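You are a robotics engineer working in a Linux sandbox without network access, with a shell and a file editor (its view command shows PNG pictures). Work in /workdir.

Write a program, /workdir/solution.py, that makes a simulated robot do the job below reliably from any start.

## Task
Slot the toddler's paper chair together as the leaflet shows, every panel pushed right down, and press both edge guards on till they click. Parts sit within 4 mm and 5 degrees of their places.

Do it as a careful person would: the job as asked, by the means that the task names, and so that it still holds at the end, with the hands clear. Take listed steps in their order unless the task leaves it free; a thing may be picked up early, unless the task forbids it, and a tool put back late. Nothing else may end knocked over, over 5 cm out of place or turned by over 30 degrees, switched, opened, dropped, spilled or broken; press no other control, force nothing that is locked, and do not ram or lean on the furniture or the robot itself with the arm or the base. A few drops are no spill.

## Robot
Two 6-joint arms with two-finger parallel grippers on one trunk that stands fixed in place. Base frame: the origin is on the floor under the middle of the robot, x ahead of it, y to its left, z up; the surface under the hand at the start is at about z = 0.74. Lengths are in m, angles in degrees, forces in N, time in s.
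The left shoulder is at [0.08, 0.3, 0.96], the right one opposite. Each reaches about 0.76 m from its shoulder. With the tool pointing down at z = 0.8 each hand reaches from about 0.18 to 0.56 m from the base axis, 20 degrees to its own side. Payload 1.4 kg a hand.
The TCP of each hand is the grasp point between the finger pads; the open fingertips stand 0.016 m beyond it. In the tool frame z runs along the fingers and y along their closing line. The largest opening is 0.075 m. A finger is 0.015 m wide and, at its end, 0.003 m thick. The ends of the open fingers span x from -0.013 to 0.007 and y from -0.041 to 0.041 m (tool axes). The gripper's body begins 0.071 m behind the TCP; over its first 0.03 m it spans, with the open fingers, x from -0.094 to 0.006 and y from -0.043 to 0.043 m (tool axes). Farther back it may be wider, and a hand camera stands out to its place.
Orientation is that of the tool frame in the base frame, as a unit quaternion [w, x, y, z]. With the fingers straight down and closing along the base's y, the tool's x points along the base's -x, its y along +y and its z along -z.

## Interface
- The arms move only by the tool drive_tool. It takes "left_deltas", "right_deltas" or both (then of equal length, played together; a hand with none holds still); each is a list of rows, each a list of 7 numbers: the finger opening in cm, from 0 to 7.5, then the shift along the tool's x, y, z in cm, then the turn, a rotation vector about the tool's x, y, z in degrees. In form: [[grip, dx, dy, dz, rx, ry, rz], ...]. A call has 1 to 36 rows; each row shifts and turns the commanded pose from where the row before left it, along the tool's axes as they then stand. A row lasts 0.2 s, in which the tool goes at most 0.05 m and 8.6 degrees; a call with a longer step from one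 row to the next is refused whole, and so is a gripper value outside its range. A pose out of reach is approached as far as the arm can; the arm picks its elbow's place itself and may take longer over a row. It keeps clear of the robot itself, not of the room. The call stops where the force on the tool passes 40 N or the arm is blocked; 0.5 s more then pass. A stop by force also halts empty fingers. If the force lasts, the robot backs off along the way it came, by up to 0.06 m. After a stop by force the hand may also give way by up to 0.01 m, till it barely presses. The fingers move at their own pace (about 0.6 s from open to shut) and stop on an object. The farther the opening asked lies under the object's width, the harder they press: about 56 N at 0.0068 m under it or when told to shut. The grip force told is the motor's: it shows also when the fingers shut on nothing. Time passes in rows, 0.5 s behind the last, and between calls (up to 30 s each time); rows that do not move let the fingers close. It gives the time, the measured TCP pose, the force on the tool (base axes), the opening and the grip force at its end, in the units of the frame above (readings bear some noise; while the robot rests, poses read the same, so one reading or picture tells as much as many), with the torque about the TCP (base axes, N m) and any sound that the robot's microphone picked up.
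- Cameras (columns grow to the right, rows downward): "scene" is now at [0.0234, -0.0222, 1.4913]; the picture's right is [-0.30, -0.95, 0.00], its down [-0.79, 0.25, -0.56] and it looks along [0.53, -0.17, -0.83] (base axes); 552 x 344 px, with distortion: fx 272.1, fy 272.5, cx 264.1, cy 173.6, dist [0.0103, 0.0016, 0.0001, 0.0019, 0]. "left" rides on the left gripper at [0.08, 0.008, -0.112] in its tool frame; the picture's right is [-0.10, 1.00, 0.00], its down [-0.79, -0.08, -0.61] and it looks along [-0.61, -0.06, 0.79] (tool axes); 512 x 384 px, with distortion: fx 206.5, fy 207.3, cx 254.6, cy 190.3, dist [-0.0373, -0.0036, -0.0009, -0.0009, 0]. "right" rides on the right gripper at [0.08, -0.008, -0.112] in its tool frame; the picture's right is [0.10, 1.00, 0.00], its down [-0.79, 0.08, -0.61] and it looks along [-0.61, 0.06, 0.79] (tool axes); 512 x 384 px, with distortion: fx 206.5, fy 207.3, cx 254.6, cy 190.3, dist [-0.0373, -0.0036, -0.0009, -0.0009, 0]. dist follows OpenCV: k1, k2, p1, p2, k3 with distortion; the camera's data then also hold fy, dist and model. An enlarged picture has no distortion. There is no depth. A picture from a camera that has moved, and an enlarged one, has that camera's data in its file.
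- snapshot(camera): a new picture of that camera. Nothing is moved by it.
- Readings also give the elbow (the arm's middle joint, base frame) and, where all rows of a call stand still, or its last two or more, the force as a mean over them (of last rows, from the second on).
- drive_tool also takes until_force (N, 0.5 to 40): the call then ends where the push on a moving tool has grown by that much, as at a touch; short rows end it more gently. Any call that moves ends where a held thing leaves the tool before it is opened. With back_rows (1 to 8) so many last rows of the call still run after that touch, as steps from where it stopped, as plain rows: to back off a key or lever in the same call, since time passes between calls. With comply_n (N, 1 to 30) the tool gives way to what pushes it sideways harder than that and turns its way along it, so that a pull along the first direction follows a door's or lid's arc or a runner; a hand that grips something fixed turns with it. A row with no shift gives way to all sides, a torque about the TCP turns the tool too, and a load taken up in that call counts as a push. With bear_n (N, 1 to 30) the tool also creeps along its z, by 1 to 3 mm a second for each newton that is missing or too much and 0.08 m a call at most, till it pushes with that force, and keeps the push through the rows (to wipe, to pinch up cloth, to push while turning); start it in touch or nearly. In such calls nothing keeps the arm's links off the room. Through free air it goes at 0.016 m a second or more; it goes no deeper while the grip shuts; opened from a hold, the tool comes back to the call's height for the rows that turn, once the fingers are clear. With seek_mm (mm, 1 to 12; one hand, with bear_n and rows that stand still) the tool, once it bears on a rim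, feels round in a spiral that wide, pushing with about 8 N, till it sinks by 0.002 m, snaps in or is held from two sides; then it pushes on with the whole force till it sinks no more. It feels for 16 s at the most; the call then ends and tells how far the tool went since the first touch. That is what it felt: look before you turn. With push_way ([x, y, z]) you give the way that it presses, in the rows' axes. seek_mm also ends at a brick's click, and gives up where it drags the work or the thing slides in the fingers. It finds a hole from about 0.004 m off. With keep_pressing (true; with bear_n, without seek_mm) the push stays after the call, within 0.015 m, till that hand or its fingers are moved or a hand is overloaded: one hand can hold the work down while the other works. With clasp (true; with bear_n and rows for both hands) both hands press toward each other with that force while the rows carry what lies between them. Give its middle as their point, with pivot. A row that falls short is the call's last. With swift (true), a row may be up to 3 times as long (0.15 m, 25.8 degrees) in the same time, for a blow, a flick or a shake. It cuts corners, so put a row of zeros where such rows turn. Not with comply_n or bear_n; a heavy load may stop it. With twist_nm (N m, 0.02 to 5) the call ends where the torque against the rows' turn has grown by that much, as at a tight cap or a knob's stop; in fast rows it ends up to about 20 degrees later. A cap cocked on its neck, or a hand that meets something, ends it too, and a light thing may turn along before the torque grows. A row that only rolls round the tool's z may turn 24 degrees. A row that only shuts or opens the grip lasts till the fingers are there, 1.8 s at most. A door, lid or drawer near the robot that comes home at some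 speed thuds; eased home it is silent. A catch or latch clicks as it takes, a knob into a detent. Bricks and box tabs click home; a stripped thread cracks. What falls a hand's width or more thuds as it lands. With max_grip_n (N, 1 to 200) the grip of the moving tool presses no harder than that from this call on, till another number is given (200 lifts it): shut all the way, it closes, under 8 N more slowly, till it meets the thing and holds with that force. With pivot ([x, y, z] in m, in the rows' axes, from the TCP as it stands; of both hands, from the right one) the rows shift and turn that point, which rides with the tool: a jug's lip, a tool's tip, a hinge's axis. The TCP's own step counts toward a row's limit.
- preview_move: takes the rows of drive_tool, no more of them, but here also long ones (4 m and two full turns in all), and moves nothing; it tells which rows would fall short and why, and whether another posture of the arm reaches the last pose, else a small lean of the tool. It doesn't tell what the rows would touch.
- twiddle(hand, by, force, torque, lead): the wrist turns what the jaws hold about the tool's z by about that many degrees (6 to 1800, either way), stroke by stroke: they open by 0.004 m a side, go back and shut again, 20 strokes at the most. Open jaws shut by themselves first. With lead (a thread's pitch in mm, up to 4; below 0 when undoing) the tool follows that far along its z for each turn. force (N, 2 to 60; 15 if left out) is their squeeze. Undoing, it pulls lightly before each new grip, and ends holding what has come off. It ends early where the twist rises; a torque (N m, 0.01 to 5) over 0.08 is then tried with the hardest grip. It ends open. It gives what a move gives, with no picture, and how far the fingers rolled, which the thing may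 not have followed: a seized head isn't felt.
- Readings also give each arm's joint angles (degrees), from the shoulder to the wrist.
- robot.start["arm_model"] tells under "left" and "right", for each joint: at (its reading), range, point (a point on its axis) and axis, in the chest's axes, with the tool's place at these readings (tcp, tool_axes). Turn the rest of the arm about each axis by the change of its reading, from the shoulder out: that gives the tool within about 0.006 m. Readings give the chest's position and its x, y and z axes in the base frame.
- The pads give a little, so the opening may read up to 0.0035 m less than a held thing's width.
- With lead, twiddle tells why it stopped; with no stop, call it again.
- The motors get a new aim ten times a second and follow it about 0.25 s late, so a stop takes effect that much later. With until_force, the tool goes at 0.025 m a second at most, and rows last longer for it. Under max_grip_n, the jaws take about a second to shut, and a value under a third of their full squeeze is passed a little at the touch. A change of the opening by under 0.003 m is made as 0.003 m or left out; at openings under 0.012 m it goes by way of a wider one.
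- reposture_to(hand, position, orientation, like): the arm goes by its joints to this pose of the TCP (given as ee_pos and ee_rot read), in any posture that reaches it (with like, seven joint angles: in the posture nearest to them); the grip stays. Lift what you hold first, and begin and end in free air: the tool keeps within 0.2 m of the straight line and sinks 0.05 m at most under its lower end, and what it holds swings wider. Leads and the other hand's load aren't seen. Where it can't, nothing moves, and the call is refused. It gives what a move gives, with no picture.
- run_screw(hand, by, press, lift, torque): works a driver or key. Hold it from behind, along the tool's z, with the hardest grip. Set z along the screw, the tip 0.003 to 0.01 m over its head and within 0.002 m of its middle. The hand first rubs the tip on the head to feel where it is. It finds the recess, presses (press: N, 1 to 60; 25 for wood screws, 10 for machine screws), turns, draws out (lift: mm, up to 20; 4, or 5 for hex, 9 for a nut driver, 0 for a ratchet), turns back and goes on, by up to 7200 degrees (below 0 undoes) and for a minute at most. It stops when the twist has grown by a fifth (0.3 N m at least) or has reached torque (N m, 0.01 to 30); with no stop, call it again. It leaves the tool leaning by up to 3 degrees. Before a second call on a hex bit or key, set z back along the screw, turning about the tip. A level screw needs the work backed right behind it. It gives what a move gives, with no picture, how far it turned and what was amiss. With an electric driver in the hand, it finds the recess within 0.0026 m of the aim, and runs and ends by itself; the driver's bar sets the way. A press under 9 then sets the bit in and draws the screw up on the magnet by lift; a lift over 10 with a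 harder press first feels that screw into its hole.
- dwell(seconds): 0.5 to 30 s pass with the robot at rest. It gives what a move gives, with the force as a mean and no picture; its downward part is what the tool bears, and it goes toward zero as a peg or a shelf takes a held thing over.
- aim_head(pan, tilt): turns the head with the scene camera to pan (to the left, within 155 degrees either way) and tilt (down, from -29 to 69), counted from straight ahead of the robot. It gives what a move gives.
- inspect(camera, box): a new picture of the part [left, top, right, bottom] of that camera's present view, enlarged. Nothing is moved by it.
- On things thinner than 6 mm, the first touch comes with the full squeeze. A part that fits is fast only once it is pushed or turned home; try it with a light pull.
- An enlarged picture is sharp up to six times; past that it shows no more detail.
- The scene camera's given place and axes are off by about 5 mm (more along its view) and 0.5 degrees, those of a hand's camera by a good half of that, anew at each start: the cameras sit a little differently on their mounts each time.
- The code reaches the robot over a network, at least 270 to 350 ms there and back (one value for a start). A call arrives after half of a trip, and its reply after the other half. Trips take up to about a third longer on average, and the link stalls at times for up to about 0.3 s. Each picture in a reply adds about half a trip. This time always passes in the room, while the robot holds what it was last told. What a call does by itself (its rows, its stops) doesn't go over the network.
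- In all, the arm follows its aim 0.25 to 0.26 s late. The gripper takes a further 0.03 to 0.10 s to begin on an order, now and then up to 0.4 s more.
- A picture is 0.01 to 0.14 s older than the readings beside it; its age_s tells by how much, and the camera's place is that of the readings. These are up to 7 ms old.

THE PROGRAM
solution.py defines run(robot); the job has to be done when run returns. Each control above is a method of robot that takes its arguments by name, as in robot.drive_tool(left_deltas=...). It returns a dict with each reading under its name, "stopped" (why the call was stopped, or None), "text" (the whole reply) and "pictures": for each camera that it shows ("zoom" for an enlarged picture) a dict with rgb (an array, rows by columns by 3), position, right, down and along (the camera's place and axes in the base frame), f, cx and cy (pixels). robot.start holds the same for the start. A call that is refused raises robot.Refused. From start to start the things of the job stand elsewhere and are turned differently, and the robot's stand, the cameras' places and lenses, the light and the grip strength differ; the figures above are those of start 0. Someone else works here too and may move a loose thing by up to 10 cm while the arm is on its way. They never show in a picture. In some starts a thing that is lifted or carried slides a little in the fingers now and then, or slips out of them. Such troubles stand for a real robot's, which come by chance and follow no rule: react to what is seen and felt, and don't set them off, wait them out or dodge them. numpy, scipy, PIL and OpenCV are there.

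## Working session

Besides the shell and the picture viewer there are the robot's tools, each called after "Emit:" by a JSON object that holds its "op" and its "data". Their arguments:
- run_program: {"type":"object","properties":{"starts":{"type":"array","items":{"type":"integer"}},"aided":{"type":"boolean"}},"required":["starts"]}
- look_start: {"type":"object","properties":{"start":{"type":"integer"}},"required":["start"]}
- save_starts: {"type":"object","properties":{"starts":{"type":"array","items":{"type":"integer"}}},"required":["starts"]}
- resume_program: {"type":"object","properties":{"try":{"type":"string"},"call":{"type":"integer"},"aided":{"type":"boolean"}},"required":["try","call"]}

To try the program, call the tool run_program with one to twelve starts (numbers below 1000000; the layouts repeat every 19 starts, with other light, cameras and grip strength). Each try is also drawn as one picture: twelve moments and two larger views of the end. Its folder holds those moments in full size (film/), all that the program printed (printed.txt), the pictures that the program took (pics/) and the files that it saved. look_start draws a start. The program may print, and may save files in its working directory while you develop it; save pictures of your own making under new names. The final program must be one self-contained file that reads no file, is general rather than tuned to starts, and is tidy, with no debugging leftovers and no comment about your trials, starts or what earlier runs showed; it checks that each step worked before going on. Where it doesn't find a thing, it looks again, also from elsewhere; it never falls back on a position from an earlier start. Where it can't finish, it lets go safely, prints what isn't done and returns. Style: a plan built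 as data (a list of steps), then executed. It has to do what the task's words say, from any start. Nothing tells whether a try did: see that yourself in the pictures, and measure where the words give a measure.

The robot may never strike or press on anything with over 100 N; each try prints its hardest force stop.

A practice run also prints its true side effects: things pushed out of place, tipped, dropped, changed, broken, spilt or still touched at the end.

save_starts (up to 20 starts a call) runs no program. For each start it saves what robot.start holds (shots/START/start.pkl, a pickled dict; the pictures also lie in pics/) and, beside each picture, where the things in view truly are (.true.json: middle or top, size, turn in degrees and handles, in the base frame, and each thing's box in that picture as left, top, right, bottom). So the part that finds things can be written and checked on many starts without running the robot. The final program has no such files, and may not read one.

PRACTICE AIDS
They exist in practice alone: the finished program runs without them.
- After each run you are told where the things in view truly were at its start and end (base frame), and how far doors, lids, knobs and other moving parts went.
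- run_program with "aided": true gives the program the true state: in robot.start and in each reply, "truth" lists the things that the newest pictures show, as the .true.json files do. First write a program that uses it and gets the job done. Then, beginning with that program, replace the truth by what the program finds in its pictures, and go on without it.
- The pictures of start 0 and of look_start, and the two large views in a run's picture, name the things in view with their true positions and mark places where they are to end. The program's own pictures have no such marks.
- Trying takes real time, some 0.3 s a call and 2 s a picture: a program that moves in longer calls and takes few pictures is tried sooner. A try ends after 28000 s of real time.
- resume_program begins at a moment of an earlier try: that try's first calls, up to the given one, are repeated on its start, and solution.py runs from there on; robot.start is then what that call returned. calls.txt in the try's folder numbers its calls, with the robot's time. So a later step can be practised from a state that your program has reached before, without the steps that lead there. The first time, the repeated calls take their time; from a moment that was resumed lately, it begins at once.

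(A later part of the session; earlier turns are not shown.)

```bash
cd /workdir/dev; cat src/40_arm.py src/50_hand.py
```

```text
# ---------------------------------------------------------------- arms

UPPER_ARM, FOREARM, WRIST, WRIST_MOTOR = 0.264, 0.2523, 0.074, 0.075
SHOULDER_OUT, ELBOW_BEND = 0.02, 13.76 * DEG
WRIST_TO_TCP = np.array([0.044, 0.0, 0.166])
JOINTS = [0, 1, 3, 4, 5, 6]
FINGER = [(15, 5, -9, 3), (5, 6, -16, 5), (-5, 6, -26, 8), (-15, 6, -35, 12), (-25, 6, -45, 15),
          (-35, 6, -55, 19), (-45, 7, -68, 23), (-55, 8, -90, 26), (-66, 8, -96, 26)]  # z, x, x, thickness


def hand_balls(opening):
    """Balls (x, y, z, radius) that fill the gripper; the fingers' come first."""
    balls = []
    for z, front, back, thick in FINGER:
        r = thick / 2
        for x in np.linspace(back + r, front - r, int((front - back) / max(thick, 9)) + 2):
            balls += [(x, s * (opening / MM / 2 + r), min(z, 15 - r), r) for s in (-1, 1)]
    balls += [(x, y, -83, 13) for x in (-83, -64, -44, -24, -5) for y in (-32, -11, 11, 32)]
    balls += [(-44, 0, z, 33) for z in (-115, -140, -166)] + [(-85, 0, -103, 16)]
    balls += [(x, 0, -119, 11) for x in (5, 25, 45, 65)] + [(86, 0, -115, 20)]
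    return np.array(balls) * MM


def hand_shape(opening):
    """The gripper as boxes, a little too large, to tell what it hides."""
    boxes = [((-100, 9), (-47, 47), (-97, -68)), ((-80, -10), (-34, 34), (-200, -97))]
    for (z0, *_), (z1, front, back, thick) in zip(FINGER, FINGER[1:]):
        half = opening / MM / 2
        boxes += [((back - 1, front + 1), sorted((s * (half - 1), s * (half + thick + 1))), (z1, z0 + 2)) for s in (-1, 1)]
    return Shape(boxes)


CAMERA_BOOM = Shape([((-10, 72), (-14, 14), (-127, -111)), ((70, 103), (-22, 22), (-132, -98))])
LINKS = [Shape([((-half, length / MM + 0.8 * half), (-half, half), (-half, half))])
         for length, half in ((UPPER_ARM, 62), (FOREARM, 48), (WRIST, 54), (WRIST_MOTOR, 38))]


class Arm:
    """Kinematics of one arm, for many poses at once."""

    def __init__(self, start, side):
        model = start["arm_model"][side]
        self.side, self.sign = side, 1 if side == "left" else -1
        points = np.array(model["point"]) @ np.array(start["chest axes"]) + start["chest position"]
        self.base = np.r_[points[0, :2], points[1, 2]]
        self.limits = np.array(model["range"])[JOINTS] * DEG

    def forward(self, q):
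        """Tool poses, and the places of shoulder, elbow, wrist, hand joint and that joint's motor."""
        q = np.atleast_2d(q)
        swing, tip = -self.sign * q[:, :1], q[:, 1:4].sum(1, keepdims=True)
        out = np.cos(swing) * X + np.sin(swing) * Y
        across = np.cross(Z, out)

        def way(angle):
            return np.sin(angle) * out + np.cos(angle) * Z

        shoulder = self.base + SHOULDER_OUT * out
        elbow = shoulder + UPPER_ARM * way(q[:, 1:2])
        wrist = elbow + FOREARM * way(q[:, 1:2] + q[:, 2:3] - ELBOW_BEND)
        hand = wrist + WRIST * way(tip)
        lean, roll = self.sign * (q[:, 4:5] - np.pi / 2), -self.sign * q[:, 5:]
        z = np.cos(lean) * way(tip) + np.sin(lean) * across
        plain = np.cross(across, way(tip))
        x = np.cos(roll) * plain + np.sin(roll) * np.cross(z, plain)
        T = np.tile(np.eye(4), (len(q), 1, 1))
        T[:, :3, :3] = np.stack([x, np.cross(z, x), z], axis=2)
        T[:, :3, 3] = hand + T[:, :3, :3] @ WRIST_TO_TCP
        return T, np.stack([shoulder, elbow, wrist, hand, hand - WRIST_MOTOR * plain], axis=1)

    def solve(self, T):
        """Joint angles for tool poses, and the room left to the nearest limit (degrees, or mm of reach)."""
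        T = np.reshape(T, (-1, 4, 4))
        x, z = T[:, :3, 0], T[:, :3, 2]
        hand = T[:, :3, 3] - T[:, :3, :3] @ WRIST_TO_TCP - self.base
        out = unit(hand * [1, 1, 0])
        across = np.cross(Z, out)
        tip = np.arctan2((z * out).sum(1), z[:, 2]) % (2 * np.pi)
        link = np.sin(tip)[:, None] * out + np.cos(tip)[:, None] * Z
        plain = np.cross(across, link)
        wrist = hand - WRIST * link - SHOULDER_OUT * out
        reach = np.linalg.norm(wrist, axis=1)
        bend = np.arccos(np.clip((reach ** 2 - UPPER_ARM ** 2 - FOREARM ** 2) / (2 * UPPER_ARM * FOREARM), -1, 1))
        lift = (np.arctan2((wrist * out).sum(1), wrist[:, 2])
                - np.arctan2(FOREARM * np.sin(bend), UPPER_ARM + FOREARM * np.cos(bend)))
        q = np.c_[-self.sign * np.arctan2(out[:, 1], out[:, 0]), lift, bend + ELBOW_BEND, tip - lift - bend - ELBOW_BEND,
                  np.pi / 2 + self.sign * np.arcsin(np.clip((z * across).sum(1), -1, 1)),
                  -self.sign * np.arctan2((x * np.cross(z, plain)).sum(1), (x * plain).sum(1))]
        room = np.minimum(q - self.limits[:, 0], self.limits[:, 1] - q) / DEG - [0, 0, 0, 0, 8, 0]
        return q, np.minimum(room.min(1), (UPPER_ARM + FOREARM - reach) / MM / 2)

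    def slopes(self, q):
        """How the tool shifts and turns, in its own axes, with each joint."""
        poses = self.forward(q + np.vstack([np.zeros(6), 1e-4 * np.eye(6)]))[0]
        return np.array([twist(poses[0], T) for T in poses[1:]]).T / 1e-4

    def link_balls(self, joints):
        """Balls along the links, from the places of the joints."""
        rows = [(0, 0.0, 60), (0, 0.35, 50), (0, 0.7, 55), (1, 0.0, 65), (1, 0.25, 50), (1, 0.5, 40), (1, 0.75, 38),
                (2, 0.0, 44), (2, 0.6, 48), (3, 0.55, 38), (3, 1.0, 40)]
        return (np.stack([joints[:, k] * (1 - s) + joints[:, k + 1] * s for k, s, _ in rows], axis=1),
                np.array([r for *_, r in rows]) * MM)

    def link_bodies(self, q):
        """The links as boxes, to tell what they hide."""
        joints = self.forward(q)[1][0]
        across = unit(np.cross(Z, joints[0] - self.base))
        return [Body("link", link, pose(np.c_[unit(b - a), across, np.cross(unit(b - a), across)], a))
                for a, b, link in zip(joints, joints[1:], LINKS)]


def clearance(centres, radii, bodies, far=0.04):
    """For each set of balls (sets, balls, 3): its least distance from the bodies, up to far."""
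    least = np.full(len(centres), far)
    low, high = centres.min((0, 1)) - radii.max() - far, centres.max((0, 1)) + radii.max() + far
    for body in bodies:
        corners = body.corners()
        if (corners.min(0) > high).any() or (corners.max(0) < low).any():
            continue
        local = apply(inverse(body.T), centres)
        hull = body.shape.hull
        sets, balls = np.nonzero((np.maximum(hull[0] - local, local - hull[1]).max(2) < radii + far))
        if len(sets):
            near = local[sets, balls][:, None]
            outside = np.maximum(body.shape.boxes[:, 0] - near, near - body.shape.boxes[:, 1])
            apart = np.linalg.norm(outside.clip(0), axis=2) + outside.max(2).clip(None, 0)
            np.minimum.at(least, sets, apart.min(1) - radii[balls])
    return least


def overlap(body, others):
    """The share of a body that lies within the outer bounds of others."""
    points = apply(body.T, body.shape.inside)
    return sum(np.mean(((local > other.shape.hull[0]) & (local < other.shape.hull[1])).all(1))
               for other in others for local in [apply(inverse(other.T), points)])


def carried(T, balls):
    """Where balls that ride on the tool are at each of its poses."""
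    return balls[:, :3] @ T[:, :3, :3].transpose(0, 2, 1) + T[:, None, :3, 3]


DOWNWARD = np.array([[-1.0, 0, 0], [0, 1, 0], [0, 0, -1]])


def top_grip(at, tilt, spin=0.0):
    """A tool pose in a part's axes: fingers down and closing along y, tipped toward x, spun about the vertical."""
    return pose(Z * spin, at) @ pose(-Y * tilt) @ pose(DOWNWARD)


# ---------------------------------------------------------------- hands

PARKED = np.array([-65.0, 10, 85, 70, 90, 0]) * DEG
STIFFNESS = np.array([80.0, 80, 80, 10, 10, 10])  # N m per radian
ROW_SHIFT, ROW_TURN = 0.046, 8.0 * DEG


class Trouble(Exception):
    """A step did not go as it should."""


class Offsets:
    """Learns from pictures how the true joints and tool differ from their readings."""

    TOOL = spread(3, 0.4)

    def __init__(self, arm):
        self.arm, self.seen = arm, []
        self.postures, self.weights, self.tool = np.zeros((0, 6)), np.zeros((0, 6)), np.eye(4)

    def likeness(self, q, ages):
        apart = ((q[:, None] - self.postures) ** 2).sum(2)
        return DEG ** 2 * (2.0 ** 2 + 0.7 ** 2 * np.exp(-apart / 1.5) + 0.25 ** 2 * np.exp(-apart / 0.3 - ages / 2))

    def joints(self, q):
        q = np.atleast_2d(q)
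        return self.likeness(q, np.arange(len(self.postures))[::-1]) @ self.weights

    def true(self, q):
        """True tool poses and joint places at joint readings."""
        T, joints = self.arm.forward(q + self.joints(q))
        return T @ self.tool, joints

    def reading(self, T):
        """The joint readings at which the tool truly has these poses, and the room left to the limits."""
        true, room = self.arm.solve(T @ inverse(self.tool))
        q = true - self.joints(true - self.joints(true))
        return q, np.minimum(room, self.arm.solve(self.arm.forward(q)[0])[1])

    def doubt(self, T):
        """From 0 to 1: how unlike all postures seen so far the one for this pose is."""
        return np.linalg.norm(self.postures - self.reading(T)[0], axis=1).min(initial=1.2) / 1.2

    def learn(self, q, T, sigma):
        self.seen = self.seen[-39:] + [(q, T, sigma, self.arm.slopes(q))]
        postures, poses, sigmas, slopes = (np.array(column) for column in zip(*self.seen))
        count = len(postures)
        self.postures, self.weights, self.tool = postures, np.zeros((count, 6)), np.eye(4)
        alike = self.likeness(postures, abs(np.arange(count)[:, None] - np.arange(count)))
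        rows = slopes.reshape(-1, 6)
        gram = (rows @ rows.T * np.kron(alike, np.ones((6, 6))) + np.kron(np.ones((count, count)), np.diag(self.TOOL ** 2)))
        noise, pull = np.hypot(sigmas, spread(0.3, 0.08)).ravel() ** 2, np.zeros((count, 6))
        for _ in range(3):
            guess = self.arm.forward(postures + alike @ self.weights)[0] @ self.tool
            left = np.ravel([twist(A, B) for A, B in zip(guess, poses)]) - noise * pull.ravel()
            pull += np.linalg.solve(gram + np.diag(noise), left).reshape(count, 6)
            self.weights = np.einsum("nij,ni->nj", slopes, pull)
            self.tool = moved(np.eye(4), self.TOOL ** 2 * pull.sum(0))


class Hand:
    def __init__(self, cell, side):
        self.cell, self.side, self.arm = cell, side, Arm(cell.reading, side)
        self.offsets = Offsets(self.arm)
        self.command, self.opening = self.read(), min(0.075, self.tells("opening"))
        self.load, self.hold, self.width = None, None, 0.0
        picture = cell.reading["pictures"][side]
        self.camera = View(picture, inverse(self.command) @ camera_pose(picture))

    def tells(self, name):
        return self.cell.reading[f"{self.side}_{name}"]

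    def read(self):
        w, *v = self.tells("ee_rot")
        return pose(Rotation.from_quat([*v, w]).as_matrix(), self.tells("ee_pos"))

    def joints(self):
        return self.arm.solve(self.read())[0][0]

    def where(self):
        return self.offsets.true(self.joints())[0][0]

    def take(self, part, hold):
        self.load, self.hold, self.width, part.on = part, hold, float(self.tells("opening")), self
        part.T = self.where() @ hold

    def bodies(self, q=None):
        """Gripper, camera and links at these joint readings, or where they are now."""
        q = self.joints() if q is None else q
        T = self.offsets.true(q)[0][0]
        return [Body("hand", hand_shape(self.tells("opening")), T), Body("camera", CAMERA_BOOM, T),
                *self.arm.link_bodies(q + self.offsets.joints(q))]

    # ------------------------------------------------------------ moving

    def rows(self, postures):
        """Rows that lead the command through these joint readings, none of them too long."""
        rows = []
        for T in self.arm.forward(postures)[0]:
            for count in range(int(max(np.linalg.norm(twist(self.command, T).reshape(2, 3), axis=1)
                                       / [0.049, 8.5 * DEG])) + 1, 0, -1):
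                step = twist(self.command, T) / count
                self.command = moved(self.command, step)
                rows.append([self.opening * 100, *(step[:3] * 100).tolist(), *(step[3:] / DEG).tolist()])
        return rows

    def play(self, postures, **options):
        """Moves through joint readings. Returns why the move was stopped, if it was."""
        start, rows = self.command, self.rows(postures)
        for first in range(0, len(rows), 36):
            reply = self.cell.call("drive_tool", **{self.side + "_deltas": rows[first:first + 36]}, **options)
            if "row's line" in (reply["stopped"] or ""):
                way = twist(start, self.command)
                self.command = moved(start, way * (twist(start, self.read())[:3] @ way[:3] / max(way[:3] @ way[:3], 1e-9)).clip(0, 1))
                return reply["stopped"]
            if reply["stopped"] or "now the measured" in reply["text"] or "out of reach" in reply["text"]:
                self.command = self.read()
                return reply["stopped"] or "out of reach"
        return None

    def aim(self):
        return self.arm.solve(self.command)[0][0]

    def grip(self, opening, **options):
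        self.opening = float(opening)
        self.play(self.aim(), **options)
        return self.tells("opening")

    def straight(self, T, speed=0.1, onward=False, **options):
        """Takes the tool along a line to a true pose; onward keeps the lead that the command has over it."""
        lead = (self.aim() - self.joints()) * onward
        start = self.offsets.true(self.aim() - lead)[0][0]
        way = twist(start, T)
        count = int(max(np.linalg.norm(way[:3]) / speed * 5, np.linalg.norm(way[3:]) / ROW_TURN * 1.5)) + 1
        postures, room = self.offsets.reading(np.array([moved(start, way * k / count) for k in range(1, count + 1)]))
        if room.min() < -1:
            raise Trouble(f"the {self.side} arm cannot reach there")
        return self.play(postures + lead, **options)

    def leaning(self, q, force):
        """The command at which the joints' springs push the tool straight down with a force."""
        down = -self.arm.forward(q)[0][0, 2, :3]
        return q + self.arm.slopes(q)[:3].T @ down * force / STIFFNESS

    def lean(self, T, force):
        """Pushes straight down with the tool, which something holds up at a true pose."""
        goal = self.leaning(self.offsets.reading(T)[0][0], force)
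        return self.play(np.linspace(self.aim(), goal, int(abs(goal - self.aim()).max() / (2.5 * DEG)) + 3)[1:])

    def settle(self, T, within=1.0 * MM):
        """Makes up for the joints' friction till the readings put the tool at a true pose."""
        goal = self.offsets.reading(T)[0][0]
        for _ in range(4):
            off = twist(self.where(), T)
            if np.linalg.norm(off * [1, 1, 0.5, 0.1, 0.1, 0.1]) < within:
                break
            self.play(self.aim() + goal - self.joints())

    def paced(self, corners):
        """Joint readings along a path, one per row, slow at its ends."""
        fine = np.vstack([np.linspace(a, b, 40) for a, b in zip(corners, corners[1:])])
        T = self.arm.forward(fine)[0]
        turns = Rotation.from_matrix(T[:-1, :3, :3].transpose(0, 2, 1) @ T[1:, :3, :3]).magnitude()
        rows = np.max([np.linalg.norm(np.diff(T[:, :3, 3], axis=0), axis=1) / ROW_SHIFT, turns / ROW_TURN,
                       abs(np.diff(fine, axis=0)).max(1) / (10 * DEG)], axis=0)
        gone = np.r_[0, np.cumsum(rows)]
        steps = np.r_[0.5, np.ones(int(gone[-1])), 0.5]
        marks = np.cumsum(steps) * gone[-1] / steps.sum()
        return np.array([np.interp(marks, gone, joint) for joint in fine.T]).T

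    def travel(self, goal, opening=None):
        """Goes round everything to joint readings or to a true pose."""
        if goal.ndim == 2:
            (goal,), (room,) = self.offsets.reading(goal)
            if room < -1:
                raise Trouble(f"the {self.side} arm cannot reach there")
        self.opening = self.opening if opening is None else opening
        stopped = self.play(self.paced(self.route(self.aim(), goal)))
        if stopped:
            raise Trouble(f"the {self.side} arm was stopped on its way: {stopped}")
        lag = twist(self.command, self.read())
        self.command = moved(self.command, lag * np.clip(np.linalg.norm(lag * [1, 1, 1, 0.2, 0.2, 0.2]) / 0.012, 0.1, 1))

    def park(self):
        if abs(self.aim() - PARKED).max() > 0.1:
            self.travel(PARKED)

    # ------------------------------------------------------------ keeping clear

    def room(self, q, obstacles, balls):
        """How far links, and balls that ride on the tool, keep from the obstacles at these joint readings."""
        T, joints = self.offsets.true(q)
        links, radii = self.arm.link_balls(joints)
        riding = carried(T, balls)
        own = np.linalg.norm(riding[:, ::3, None] - links[:, None, :7], axis=3) - balls[::3, 3, None] - radii[:7]
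        ahead = ((joints[:, 3] - joints[:, 0]) * unit(joints[:, 0] - self.arm.base)).sum(1)
        return np.min([clearance(riding, balls[:, 3], obstacles), clearance(links, radii, obstacles),
                       own.min((1, 2)) + 0.01, ahead - 0.07], axis=0)

    def ease(self, *stations):
        """For candidate tool poses at several stations, each given with an opening and its obstacles:
        the least room to limits (degrees) and obstacles (mm). The fingertips may come closer."""
        least = np.full(len(stations[0][0]), 12.0)
        for poses, opening, obstacles in stations:
            q, room = self.offsets.reading(poses)
            least, balls = np.minimum(least, room), hand_balls(opening)
            balls[balls[:, 2] > -0.03, 3] -= 10 * MM
            hopeful = np.flatnonzero(least > -3)
            for some in np.array_split(hopeful, len(hopeful) // 100 + 1) if len(hopeful) else ():
                least[some] = np.minimum(least[some], self.room(q[some], obstacles, balls) / MM)
        return least

    def route(self, start, goal):
        """Corners of a clear path between two joint readings, found by two trees that grow toward each other."""
        obstacles = self.cell.obstacles(self)
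        balls = hand_balls(max(self.opening, self.tells("opening")))
        if self.load:
            riding = self.load.shape.balls
            balls = np.vstack([balls, np.c_[apply(self.hold, riding[:, :3]), riding[:, 3]]])
        ends = np.array([start, goal])
        at_ends = self.room(ends, obstacles, balls) - 2 * MM
        random = np.random.default_rng(0)

        def reached(a, b):
            """The last clear posture on the way from a to b."""
            q = np.linspace(a, b, int(np.linalg.norm((b - a) * [1, 1, 1, 0.7, 0.6, 0.4]) / 0.04) + 2)
            needed = (at_ends + 0.03 * np.linalg.norm(q[:, None] - ends, axis=2)).min(1).clip(None, 0.03)
            for first in range(0, len(q), 10):
                blocked = self.room(q[first:first + 10], obstacles, balls) < needed[first:first + 10]
                if blocked.any():
                    return q[max(0, first + blocked.argmax() - 1)]
            return b

        def grow(tree, toward):
            path = min(tree, key=lambda p: np.linalg.norm(p[-1] - toward))
            end = reached(path[-1], toward)
            if end is toward or np.linalg.norm(end - path[-1]) > 0.05:
                path = path + [end]
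                tree.append(path)
            return path

        trees, target = [[[start]], [[goal]]], goal
        for turn in range(600):
            near = grow(trees[turn % 2], target)
            far = grow(trees[1 - turn % 2], near[-1])
            if far[-1] is near[-1]:
                break
            target = ends[random.integers(2)] + (goal - start) * random.uniform(-0.4, 0.4) + [0, -0.15, -0.1, 0.1, 0, 0]
            target += random.normal(size=6) * min(0.7, 0.15 + turn / 150)
            target = target.clip(*(self.arm.limits + np.outer([5, 55, 22, 5, 15, 5], [DEG, 0]) - [0, 6 * DEG]).T)
        else:
            raise Trouble(f"the {self.side} arm finds no clear way")
        path = (near + far[::-1])[::-1 if turn % 2 else 1]
        path = [start] + [b for a, b in zip(path, path[1:]) if b is not a]
        for _ in range(24):
            if len(path) < 3:
                break
            first, last = np.sort(random.choice(len(path) - 1, 2, replace=False))
            a, b = (path[k] + (path[k + 1] - path[k]) * s for k, s in zip((first, last), random.uniform(-0.5, 1.5, 2).clip(0, 1)))
            if reached(a, b) is b:
                path = path[:first + 1] + [a, b] + path[last + 1:]
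        return path
```

```bash
cd /workdir/dev; cat src/60_cell.py src/90_run.py src/85_frame.py
```

```text
# ---------------------------------------------------------------- what stands where

TABLE_TOP = 0.74
HEAD_TILT = 53
ON_TABLE = spread([2, 2, 0.3], [0.05, 0.05, 0.4])
IN_HAND = spread([3, 2, 3], [0.6, 2.5, 0.6]), spread([3, 2, 3], [2.2, 2.5, 1])  # thin things, wide things
TABLE = Body("table", Shape([((-300, 1500), (-1500, 1500), (640, 740))]), np.eye(4))
TRUNK = Body("trunk", Shape([((-300, 170), (-450, 450), (640, 862)), ((-300, 10), (-70, 70), (640, 1600)),
                             ((-300, 80), (-110, 110), (1400, 1600))]), np.eye(4))
RACK = [("rear bar", BAR, 0, -119, "brown"), ("front bar", BAR, 0, -85, "brown"),  # panels in the stand's axes
        ("right rib", RIB, 40, -51, "brown"), ("middle rib", RIB, 40, -17, "brown"), ("left rib", RIB, 40, 17, "brown"),
        ("yellow slat", SLAT, 0, 51, "yellow"), ("green slat", SLAT, 0, 85, "green"), ("red slat", SLAT, 0, 119, "red")]
SHAPES = {"channel": CHANNEL, **{name: shape for name, shape, *_ in RACK}}


class Cell:
    """The robot and everything on its table."""

    def __init__(self, robot):
        self.robot, self.reading = robot, dict(robot.start)
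        self.left, self.right = self.hands = Hand(self, "left"), Hand(self, "right")
        self.head_fix, self.wide = np.eye(4), None
        self.frame = Body("frame", FRAME, shift(Z * TABLE_TOP))
        self.stand = Body("stand", STAND, shift(Z * TABLE_TOP), "grey")
        self.things = [self.frame, self.stand] + [
            Body(name, shape, self.stand.T @ shift([x * MM, y * MM, PLATE * MM - shape.hull[0, 2]]), colour, self.stand)
            for name, shape, x, y, colour in RACK]
        self.beyond = []

    def call(self, control, **arguments):
        try:
            reply = getattr(self.robot, control)(**arguments)
        except self.robot.Refused as refusal:
            raise Trouble(f"{control} was refused: {refusal}") from None
        self.reading.update(reply)
        for hand in self.hands:
            if hand.load:
                hand.load.T = hand.where() @ hand.hold
                if hand.tells("opening") < hand.width - 3.5 * MM:
                    part, part.on, hand.load, hand.command = hand.load, None, None, hand.read()
                    raise Trouble(f"the {part.name} slipped out of the {hand.side} hand")
        return reply

    def named(self, name):
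        return next(body for body in self.things if body.name == name)

    def waiting(self, name):
        """The parts of this name that are not in the chair yet."""
        parts = [body for body in self.things if body.name == name and body.on is not self.frame]
        if not parts:
            raise Trouble(f"the {name} is not found")
        return parts

    def placed(self, name, place):
        """The part of this name that was let go at a place in the chair, if there is one."""
        return next((part for part in self.group(self.frame) if part.name == name
                     and np.linalg.norm((part.T - self.frame.T @ place)[:2, 3]) < 0.02), None)

    def group(self, body):
        return [body] + [part for part in self.things if part.on is body]

    def other(self, hand):
        return self.right if hand is self.left else self.left

    def fixtures(self, but=None):
        return [TABLE, TRUNK, *self.beyond, *(body for body in self.things if body is not but)]

    def obstacles(self, hand):
        return self.fixtures(hand.load) + self.other(hand).bodies()

    def make_way(self, hand):
        """Parks the other hand."""
        self.other(hand).park()

    # ------------------------------------------------------------ pictures

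    def head_view(self, points=None):
        """The scene camera's picture, enlarged on these points if any are given."""
        if points is None:
            picture = self.call("snapshot", camera="scene")["pictures"]["scene"]
        else:
            picture = self.call("inspect", camera="scene", box=self.wide.box_round(points, 6))["pictures"]["zoom"]
        return View(picture, camera_pose(picture) @ self.head_fix, self.left.bodies() + self.right.bodies())

    def hand_view(self, hand, points=None):
        if points is None:
            picture = self.call("snapshot", camera=hand.side)["pictures"][hand.side]
        else:
            box = hand.camera.box_round(apply(inverse(hand.where()), points), 2.5)
            picture = self.call("inspect", camera=hand.side, box=box)["pictures"]["zoom"]
        covers = hand.bodies()[:1] + self.other(hand).bodies()
        return View(picture, hand.where() @ inverse(hand.read()) @ camera_pose(picture), covers)

    def observe(self, hand, points, loose=(), detail=None):
        """Corrects the places of a hand, its load and the things around from new pictures, and returns these.

        The scene camera is enlarged on points, the hand's on detail. loose pairs parts with how far they may be off.
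        """
        near = [self.hand_view(hand)] + ([] if detail is None else [self.hand_view(hand, detail)])
        views = near + [self.head_view(points)]
        standing = [b for b in self.things if b.on is not hand]
        tool = Body("tool", None, hand.where())
        held = [hand.load] if hand.load else []
        freedoms = [Freedom(self.group(b), b.T, ON_TABLE) for b in standing if not b.on]
        for freedom in freedoms[:2]:
            if agreement(views[-1:], freedom.members, self.things)[1] > 100:
                if match(freedom, views[-1:], freedom.members, self.things, (0.9, 4), 0.68) < 0.55:
                    raise Trouble(f"the {freedom.members[0].name} is not where it was")
        doubt = hand.offsets.doubt(tool.T)
        freedoms.append(Freedom([tool, *near, *(v.covers[0] for v in near), *held], tool.T, spread(3 + 5 * doubt, 0.9 + 1.4 * doubt)))
        match(freedoms[-1], near, standing, held, (1, 1.6, 2.6), 0.66)
        singles = [Freedom([part], part.T, sigma) for part, sigma in loose]
        for single in singles:
            match(single, views, single.members, self.things, (1, 2.5), 0.66)
        for part in held:
            singles.append(Freedom([part], tool.T, IN_HAND[hand.width > 0.02]))
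            plain = agreement(views[-1:], held, self.things)[1] > 45
            match(singles[-1], views, held, self.things, (0.4, 1, 2.5) if plain else (0.1, 1, 2.5), 0.8 if plain else 0.5)
        sigmas = refine(freedoms + singles, views, self.things, reaches=(3, 3, 2, 2, 2, 2))
        share, count = agreement(near, standing, self.things)
        if share > 0.52 and count >= 20:
            hand.offsets.learn(hand.joints(), tool.T, sigmas[len(freedoms) - 1])
        elif count >= 100:
            raise Trouble(f"the {hand.side} hand's camera does not show what it should")
        for holder in self.hands:
            if holder.load:
                holder.hold = inverse(holder.where()) @ holder.load.T
        return views

    # ------------------------------------------------------------ finding things

    def find(self, body, xs, ys, yaws):
        """Finds the frame or the stand, with all that is slotted into it."""
        group = self.group(body)
        for T in sweep(self.wide, group, xs, ys, yaws * DEG):
            motion = T @ inverse(body.T)
            for member in group:
                member.T = motion @ member.T
            view = self.head_view(np.vstack([member.corners() for member in group]))
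            freedom = Freedom(group, body.T, spread([6, 6, 0.1], [0.01, 0.01, 1.5]))
            search(freedom, [view], group)
            camera = Freedom([view], view.T, spread([4, 4, 7], 0.4) * (0.1 if self.beyond else 1))
            before = view.T
            refine([freedom, camera], [view], group)
            if agreement([view], group, group)[0] > 0.55:
                view.T = before
                return view
        raise Trouble(f"the {body.name} is not found")

    def find_furniture(self):
        """Finds frame and stand, and levels the scene camera by them."""
        views = [self.find(self.frame, np.arange(0.28, 0.7, 0.008), np.arange(-0.28, 0.3, 0.008), np.arange(-42, 43, 3))]
        views.append(self.find(self.stand, np.arange(0.26, 0.7, 0.01), self.frame.T[1, 3] + np.arange(0.22, 0.5, 0.006),
                               np.arange(-27, 28, 3)))
        before = views[0].T
        freedoms = [Freedom(self.group(b), b.T, spread([8, 8, 0.1], [0.01, 0.01, 1.5])) for b in (self.frame, self.stand)]
        freedoms.append(Freedom(views, before, spread([4, 4, 7], 0.4) * (0.1 if self.beyond else 1)))
        refine(freedoms, views, self.group(self.frame) + self.group(self.stand), reaches=(7, 6, 5, 4, 3, 2, 2, 2))
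        self.head_fix = self.head_fix @ inverse(before) @ views[0].T
        self.wide.T = self.wide.T @ inverse(before) @ views[0].T

    def find_channels(self, count):
        """Finds the channels that still lie to the right of the frame."""
        probe = Body("channel", CHANNEL, shift(Z * (TABLE_TOP + PLATE * MM - CHANNEL.hull[0, 2])))
        top = np.array(list(itertools.product(np.linspace(-135, 135, 10), (-15, 0, 15), [26.5]))) * MM
        places = sweep(self.wide, [probe], np.arange(0.24, 0.7, 0.008), np.arange(-0.75, self.frame.T[1, 3] - 0.1, 0.005),
                       np.arange(-45, 46, 3) * DEG, self.things, count + 8, top)
        found = []
        for T in places:
            channel = Body("channel", CHANNEL, T)
            if len(found) == count or overlap(channel, found) > 0.3:
                continue
            view = self.head_view(channel.corners())
            freedom = Freedom([channel], T @ shift(Z * CHANNEL.hull[1, 2]), spread([6, 5, 2], [5, 0.4, 2]))
            search(freedom, [view], [channel], self.things + found, 900)
            refine([freedom], [view], [channel], self.things + found)
            if overlap(channel, found) < 0.05 and agreement([view], [channel], self.things + found)[0] > 0.6:
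                found.append(channel)
        if len(found) < count:
            raise Trouble("a channel is not found")
        self.things += found

    def survey(self):
        """With both arms parked: finds everything that is not in a hand."""
        self.wide = self.head_view()
        self.things = [b for b in self.things if b.on or b in (self.frame, self.stand)]
        self.find_furniture()
        missing = len(CHANNEL_X) - sum(b.shape is CHANNEL for b in self.things)
        if missing:
            self.find_channels(missing)
        if not self.beyond:
            self.beyond = self.unknown_ground()

    def unknown_ground(self):
        """Boxes that keep the arms from whatever else stands behind the channels or left of the stand."""
        back = max(b.corners()[:, 0].max() for b in self.things if b.shape is CHANNEL) / MM + 30
        side, left = (f(b.corners()[:, 1]) / MM for f, b in ((np.min, self.frame), (np.max, self.stand)))
        return [Body("beyond", Shape([box]), np.eye(4)) for box in (((back, 1200), (-900, side - 30), (740, 1010)),
                                                                  ((100, 1200), (left + 50, 1200), (740, 870)))]

    def begin(self):
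        """Raises both hands, swings them out of the scene camera's way and looks at the table."""
        rows = {}
        for hand in self.hands:
            raised = hand.arm.solve(shift(Z * 0.12) @ hand.command)[0][0]
            rows[hand.side + "_deltas"] = hand.rows(hand.paced([hand.aim(), raised, PARKED]))
        length = max(map(len, rows.values()))
        self.call("drive_tool", **{k: r + [[r[-1][0], 0, 0, 0, 0, 0, 0]] * (length - len(r)) for k, r in rows.items()})
        self.call("aim_head", pan=0, tilt=HEAD_TILT)
        self.survey()


# ---------------------------------------------------------------- the plan

Step = collections.namedtuple("Step", "part do place")
TRIES = 3
PLAN = [
    Step("frame", bring_frame_near, None),
    Step("rear bar", slot_in, in_chair(BAR_X[1], 0, 109, 90)),
    Step("front bar", slot_in, in_chair(BAR_X[0], 0, 109, 90)),
    Step("right rib", slot_in, in_chair(-33.5, RIB_Y[0], 119)),
    Step("middle rib", slot_in, in_chair(-33.5, RIB_Y[1], 119)),
    Step("left rib", slot_in, in_chair(-33.5, RIB_Y[2], 119)),
    *(Step("channel", slot_in, in_chair(x, 0, 133.5, 90)) for x in CHANNEL_X),
    *(Step(f"{colour} slat", slot_slat, in_chair(x, 0, foot + 10, -90))
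      for colour, x, foot in zip(("green", "yellow", "red"), SLAT_X, SLAT_FOOT)),
    *(Step("guard", put_guard_on, in_chair(131.5, y, 338.5)) for y in (-SIDE_Y, SIDE_Y)),
]


def step_back(cell):
    """Takes the hands out of the way and finds everything anew."""
    for hand in cell.hands:
        if abs(hand.aim() - PARKED).max() > 0.1:
            heights = [h for h in (0.02, 0.04, 0.06) if hand.offsets.reading(raised(hand.where(), h))[1][0] > 1]
            if heights:
                hand.straight(raised(hand.where(), heights[-1]), until_force=20)
    for hand in cell.hands:
        hand.park()
    cell.survey()


def carry_out(cell, step):
    for attempt in range(TRIES):
        try:
            if attempt:
                step_back(cell)
            return step.do(cell, step.part, step.place)
        except Trouble as trouble:
            print(f"{step.part}: {trouble}")
    raise Trouble(f"gave up on the {step.part}")


# ---------------------------------------------------------------- pulling the frame within reach

FOOTPRINT = np.array([(x, y, 5) for x in np.linspace(-148, 148, 16) for y in (-SIDE_Y - 3, SIDE_Y + 3)]) * MM


def step_ease(cell, step):
    """How easily a step can be done with the frame where it is now."""
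    if step.do is put_guard_on:
        grips, widths = guard_grips()
        poses = cell.frame.T @ step.place @ grips[widths < 0.02]
        return max(hand.ease((raised(poses, 0.03), 0.03, []), (poses, 0.03, cell.fixtures())).max() for hand in cell.hands)
    parts = cell.waiting(step.part)
    if step.do is slot_slat:
        return plan_edge_grip(cell, parts[0], step.place)[0]
    things = cell.things
    part = sorted(parts, key=lambda part: part.T[1, 3])[-1 if step.place[0, 3] < -0.1 else 0]
    cell.things = [b for b in things if b is part or not b.on]
    ease = plan_top_grip(cell, part, step.place)[0]
    cell.things = things
    return ease


def best_frame_pose(cell, steps):
    """The nearest pose, with a free way to it, at which the frame is well within reach for all steps; None if it is now."""
    home, steps = cell.frame.T, list(steps)
    neighbours = [b for b in cell.fixtures(cell.frame) if b is not TABLE]

    def gap(poses):
        points = carried(poses, np.vstack([FOOTPRINT, FOOTPRINT + Z * 0.035]))
        return clearance(points, np.zeros(points.shape[1]), neighbours)

    moves = np.array(list(itertools.product(range(0, -140, -15), range(-45, 46, 15), [0], [0], [0], range(-28, 29, 4))))
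    costs = np.hypot(moves[:, 0], moves[:, 1]) / 40 + abs(moves[:, 5]) / 12
    moves = moves * spread(1, 1)
    ways = np.min([gap(np.array([moved(home, move * share) for move in moves])) for share in (0.3, 0.65, 1)], axis=0)
    free = ways >= min(0.014, gap(home[None])[0] - 2 * MM)
    best = -np.inf, None
    for cost, move in sorted(zip(costs[free], moves[free]), key=lambda option: option[0]):
        cell.frame.T, merit = moved(home, move), 10 - cost
        for step in steps[:]:
            if merit <= best[0]:
                break
            ease = step_ease(cell, step) - cost + 3 * (not cost)
            if ease < merit:
                merit = ease
                steps.sort(key=lambda other: other is not step)
        if merit > best[0]:
            best = merit, cell.frame.T if cost else None
    cell.frame.T = home
    print("   frame", round(best[0], 1), best[1] is not None and (twist(home, best[1]) * [1e3, 1e3, 1e3, 57, 57, 57]).round())
    return best[1]


def drag_frame(cell, goal):
    """Takes the frame by the top edge of a side and slides it over the table."""
    options = list(itertools.product(KINDS[FRAME].spots, range(-20, 61, 10), (0, 180)))
    choices = []
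    for hand in cell.hands:
        grips = np.array([top_grip(np.array([x, hand.arm.sign * SIDE_Y, SEAT - 8]) * MM, tilt * DEG, spin * DEG)
                          for x, tilt, spin in options])
        others = cell.fixtures(cell.frame)
        ease = hand.ease((raised(cell.frame.T @ grips, 0.075), 0.026, []), (cell.frame.T @ grips, 0.026, cell.fixtures()),
                         (goal @ grips, 0.026, others))
        choices += [(e - abs(tilt - 20) / 20 + x / 50, hand, grip) for e, grip, (x, tilt, _) in zip(ease, grips, options)]
    _, hand, grip = max(choices, key=lambda choice: choice[0])
    cell.make_way(hand)
    get_bearings(cell, hand, cell.frame)
    start = cell.frame.T
    grasp_from_above(cell, hand, cell.frame, grip)
    hand.straight(goal @ inverse(start) @ hand.offsets.true(hand.aim())[0][0], until_force=20)
    hand.grip(KINDS[FRAME].opening)
    cell.frame.T = goal
    hand.straight(raised(hand.where(), 0.05))
    hand.park()
    cell.survey()


def bring_frame_near(cell, *_):
    for _ in range(3):
        goal = best_frame_pose(cell, PLAN[1:])
        if goal is None:
            return
        drag_frame(cell, goal)
        print("   dragged", (twist(goal, cell.frame.T) * [1e3, 1e3, 1e3, 57, 57, 57]).round())
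```

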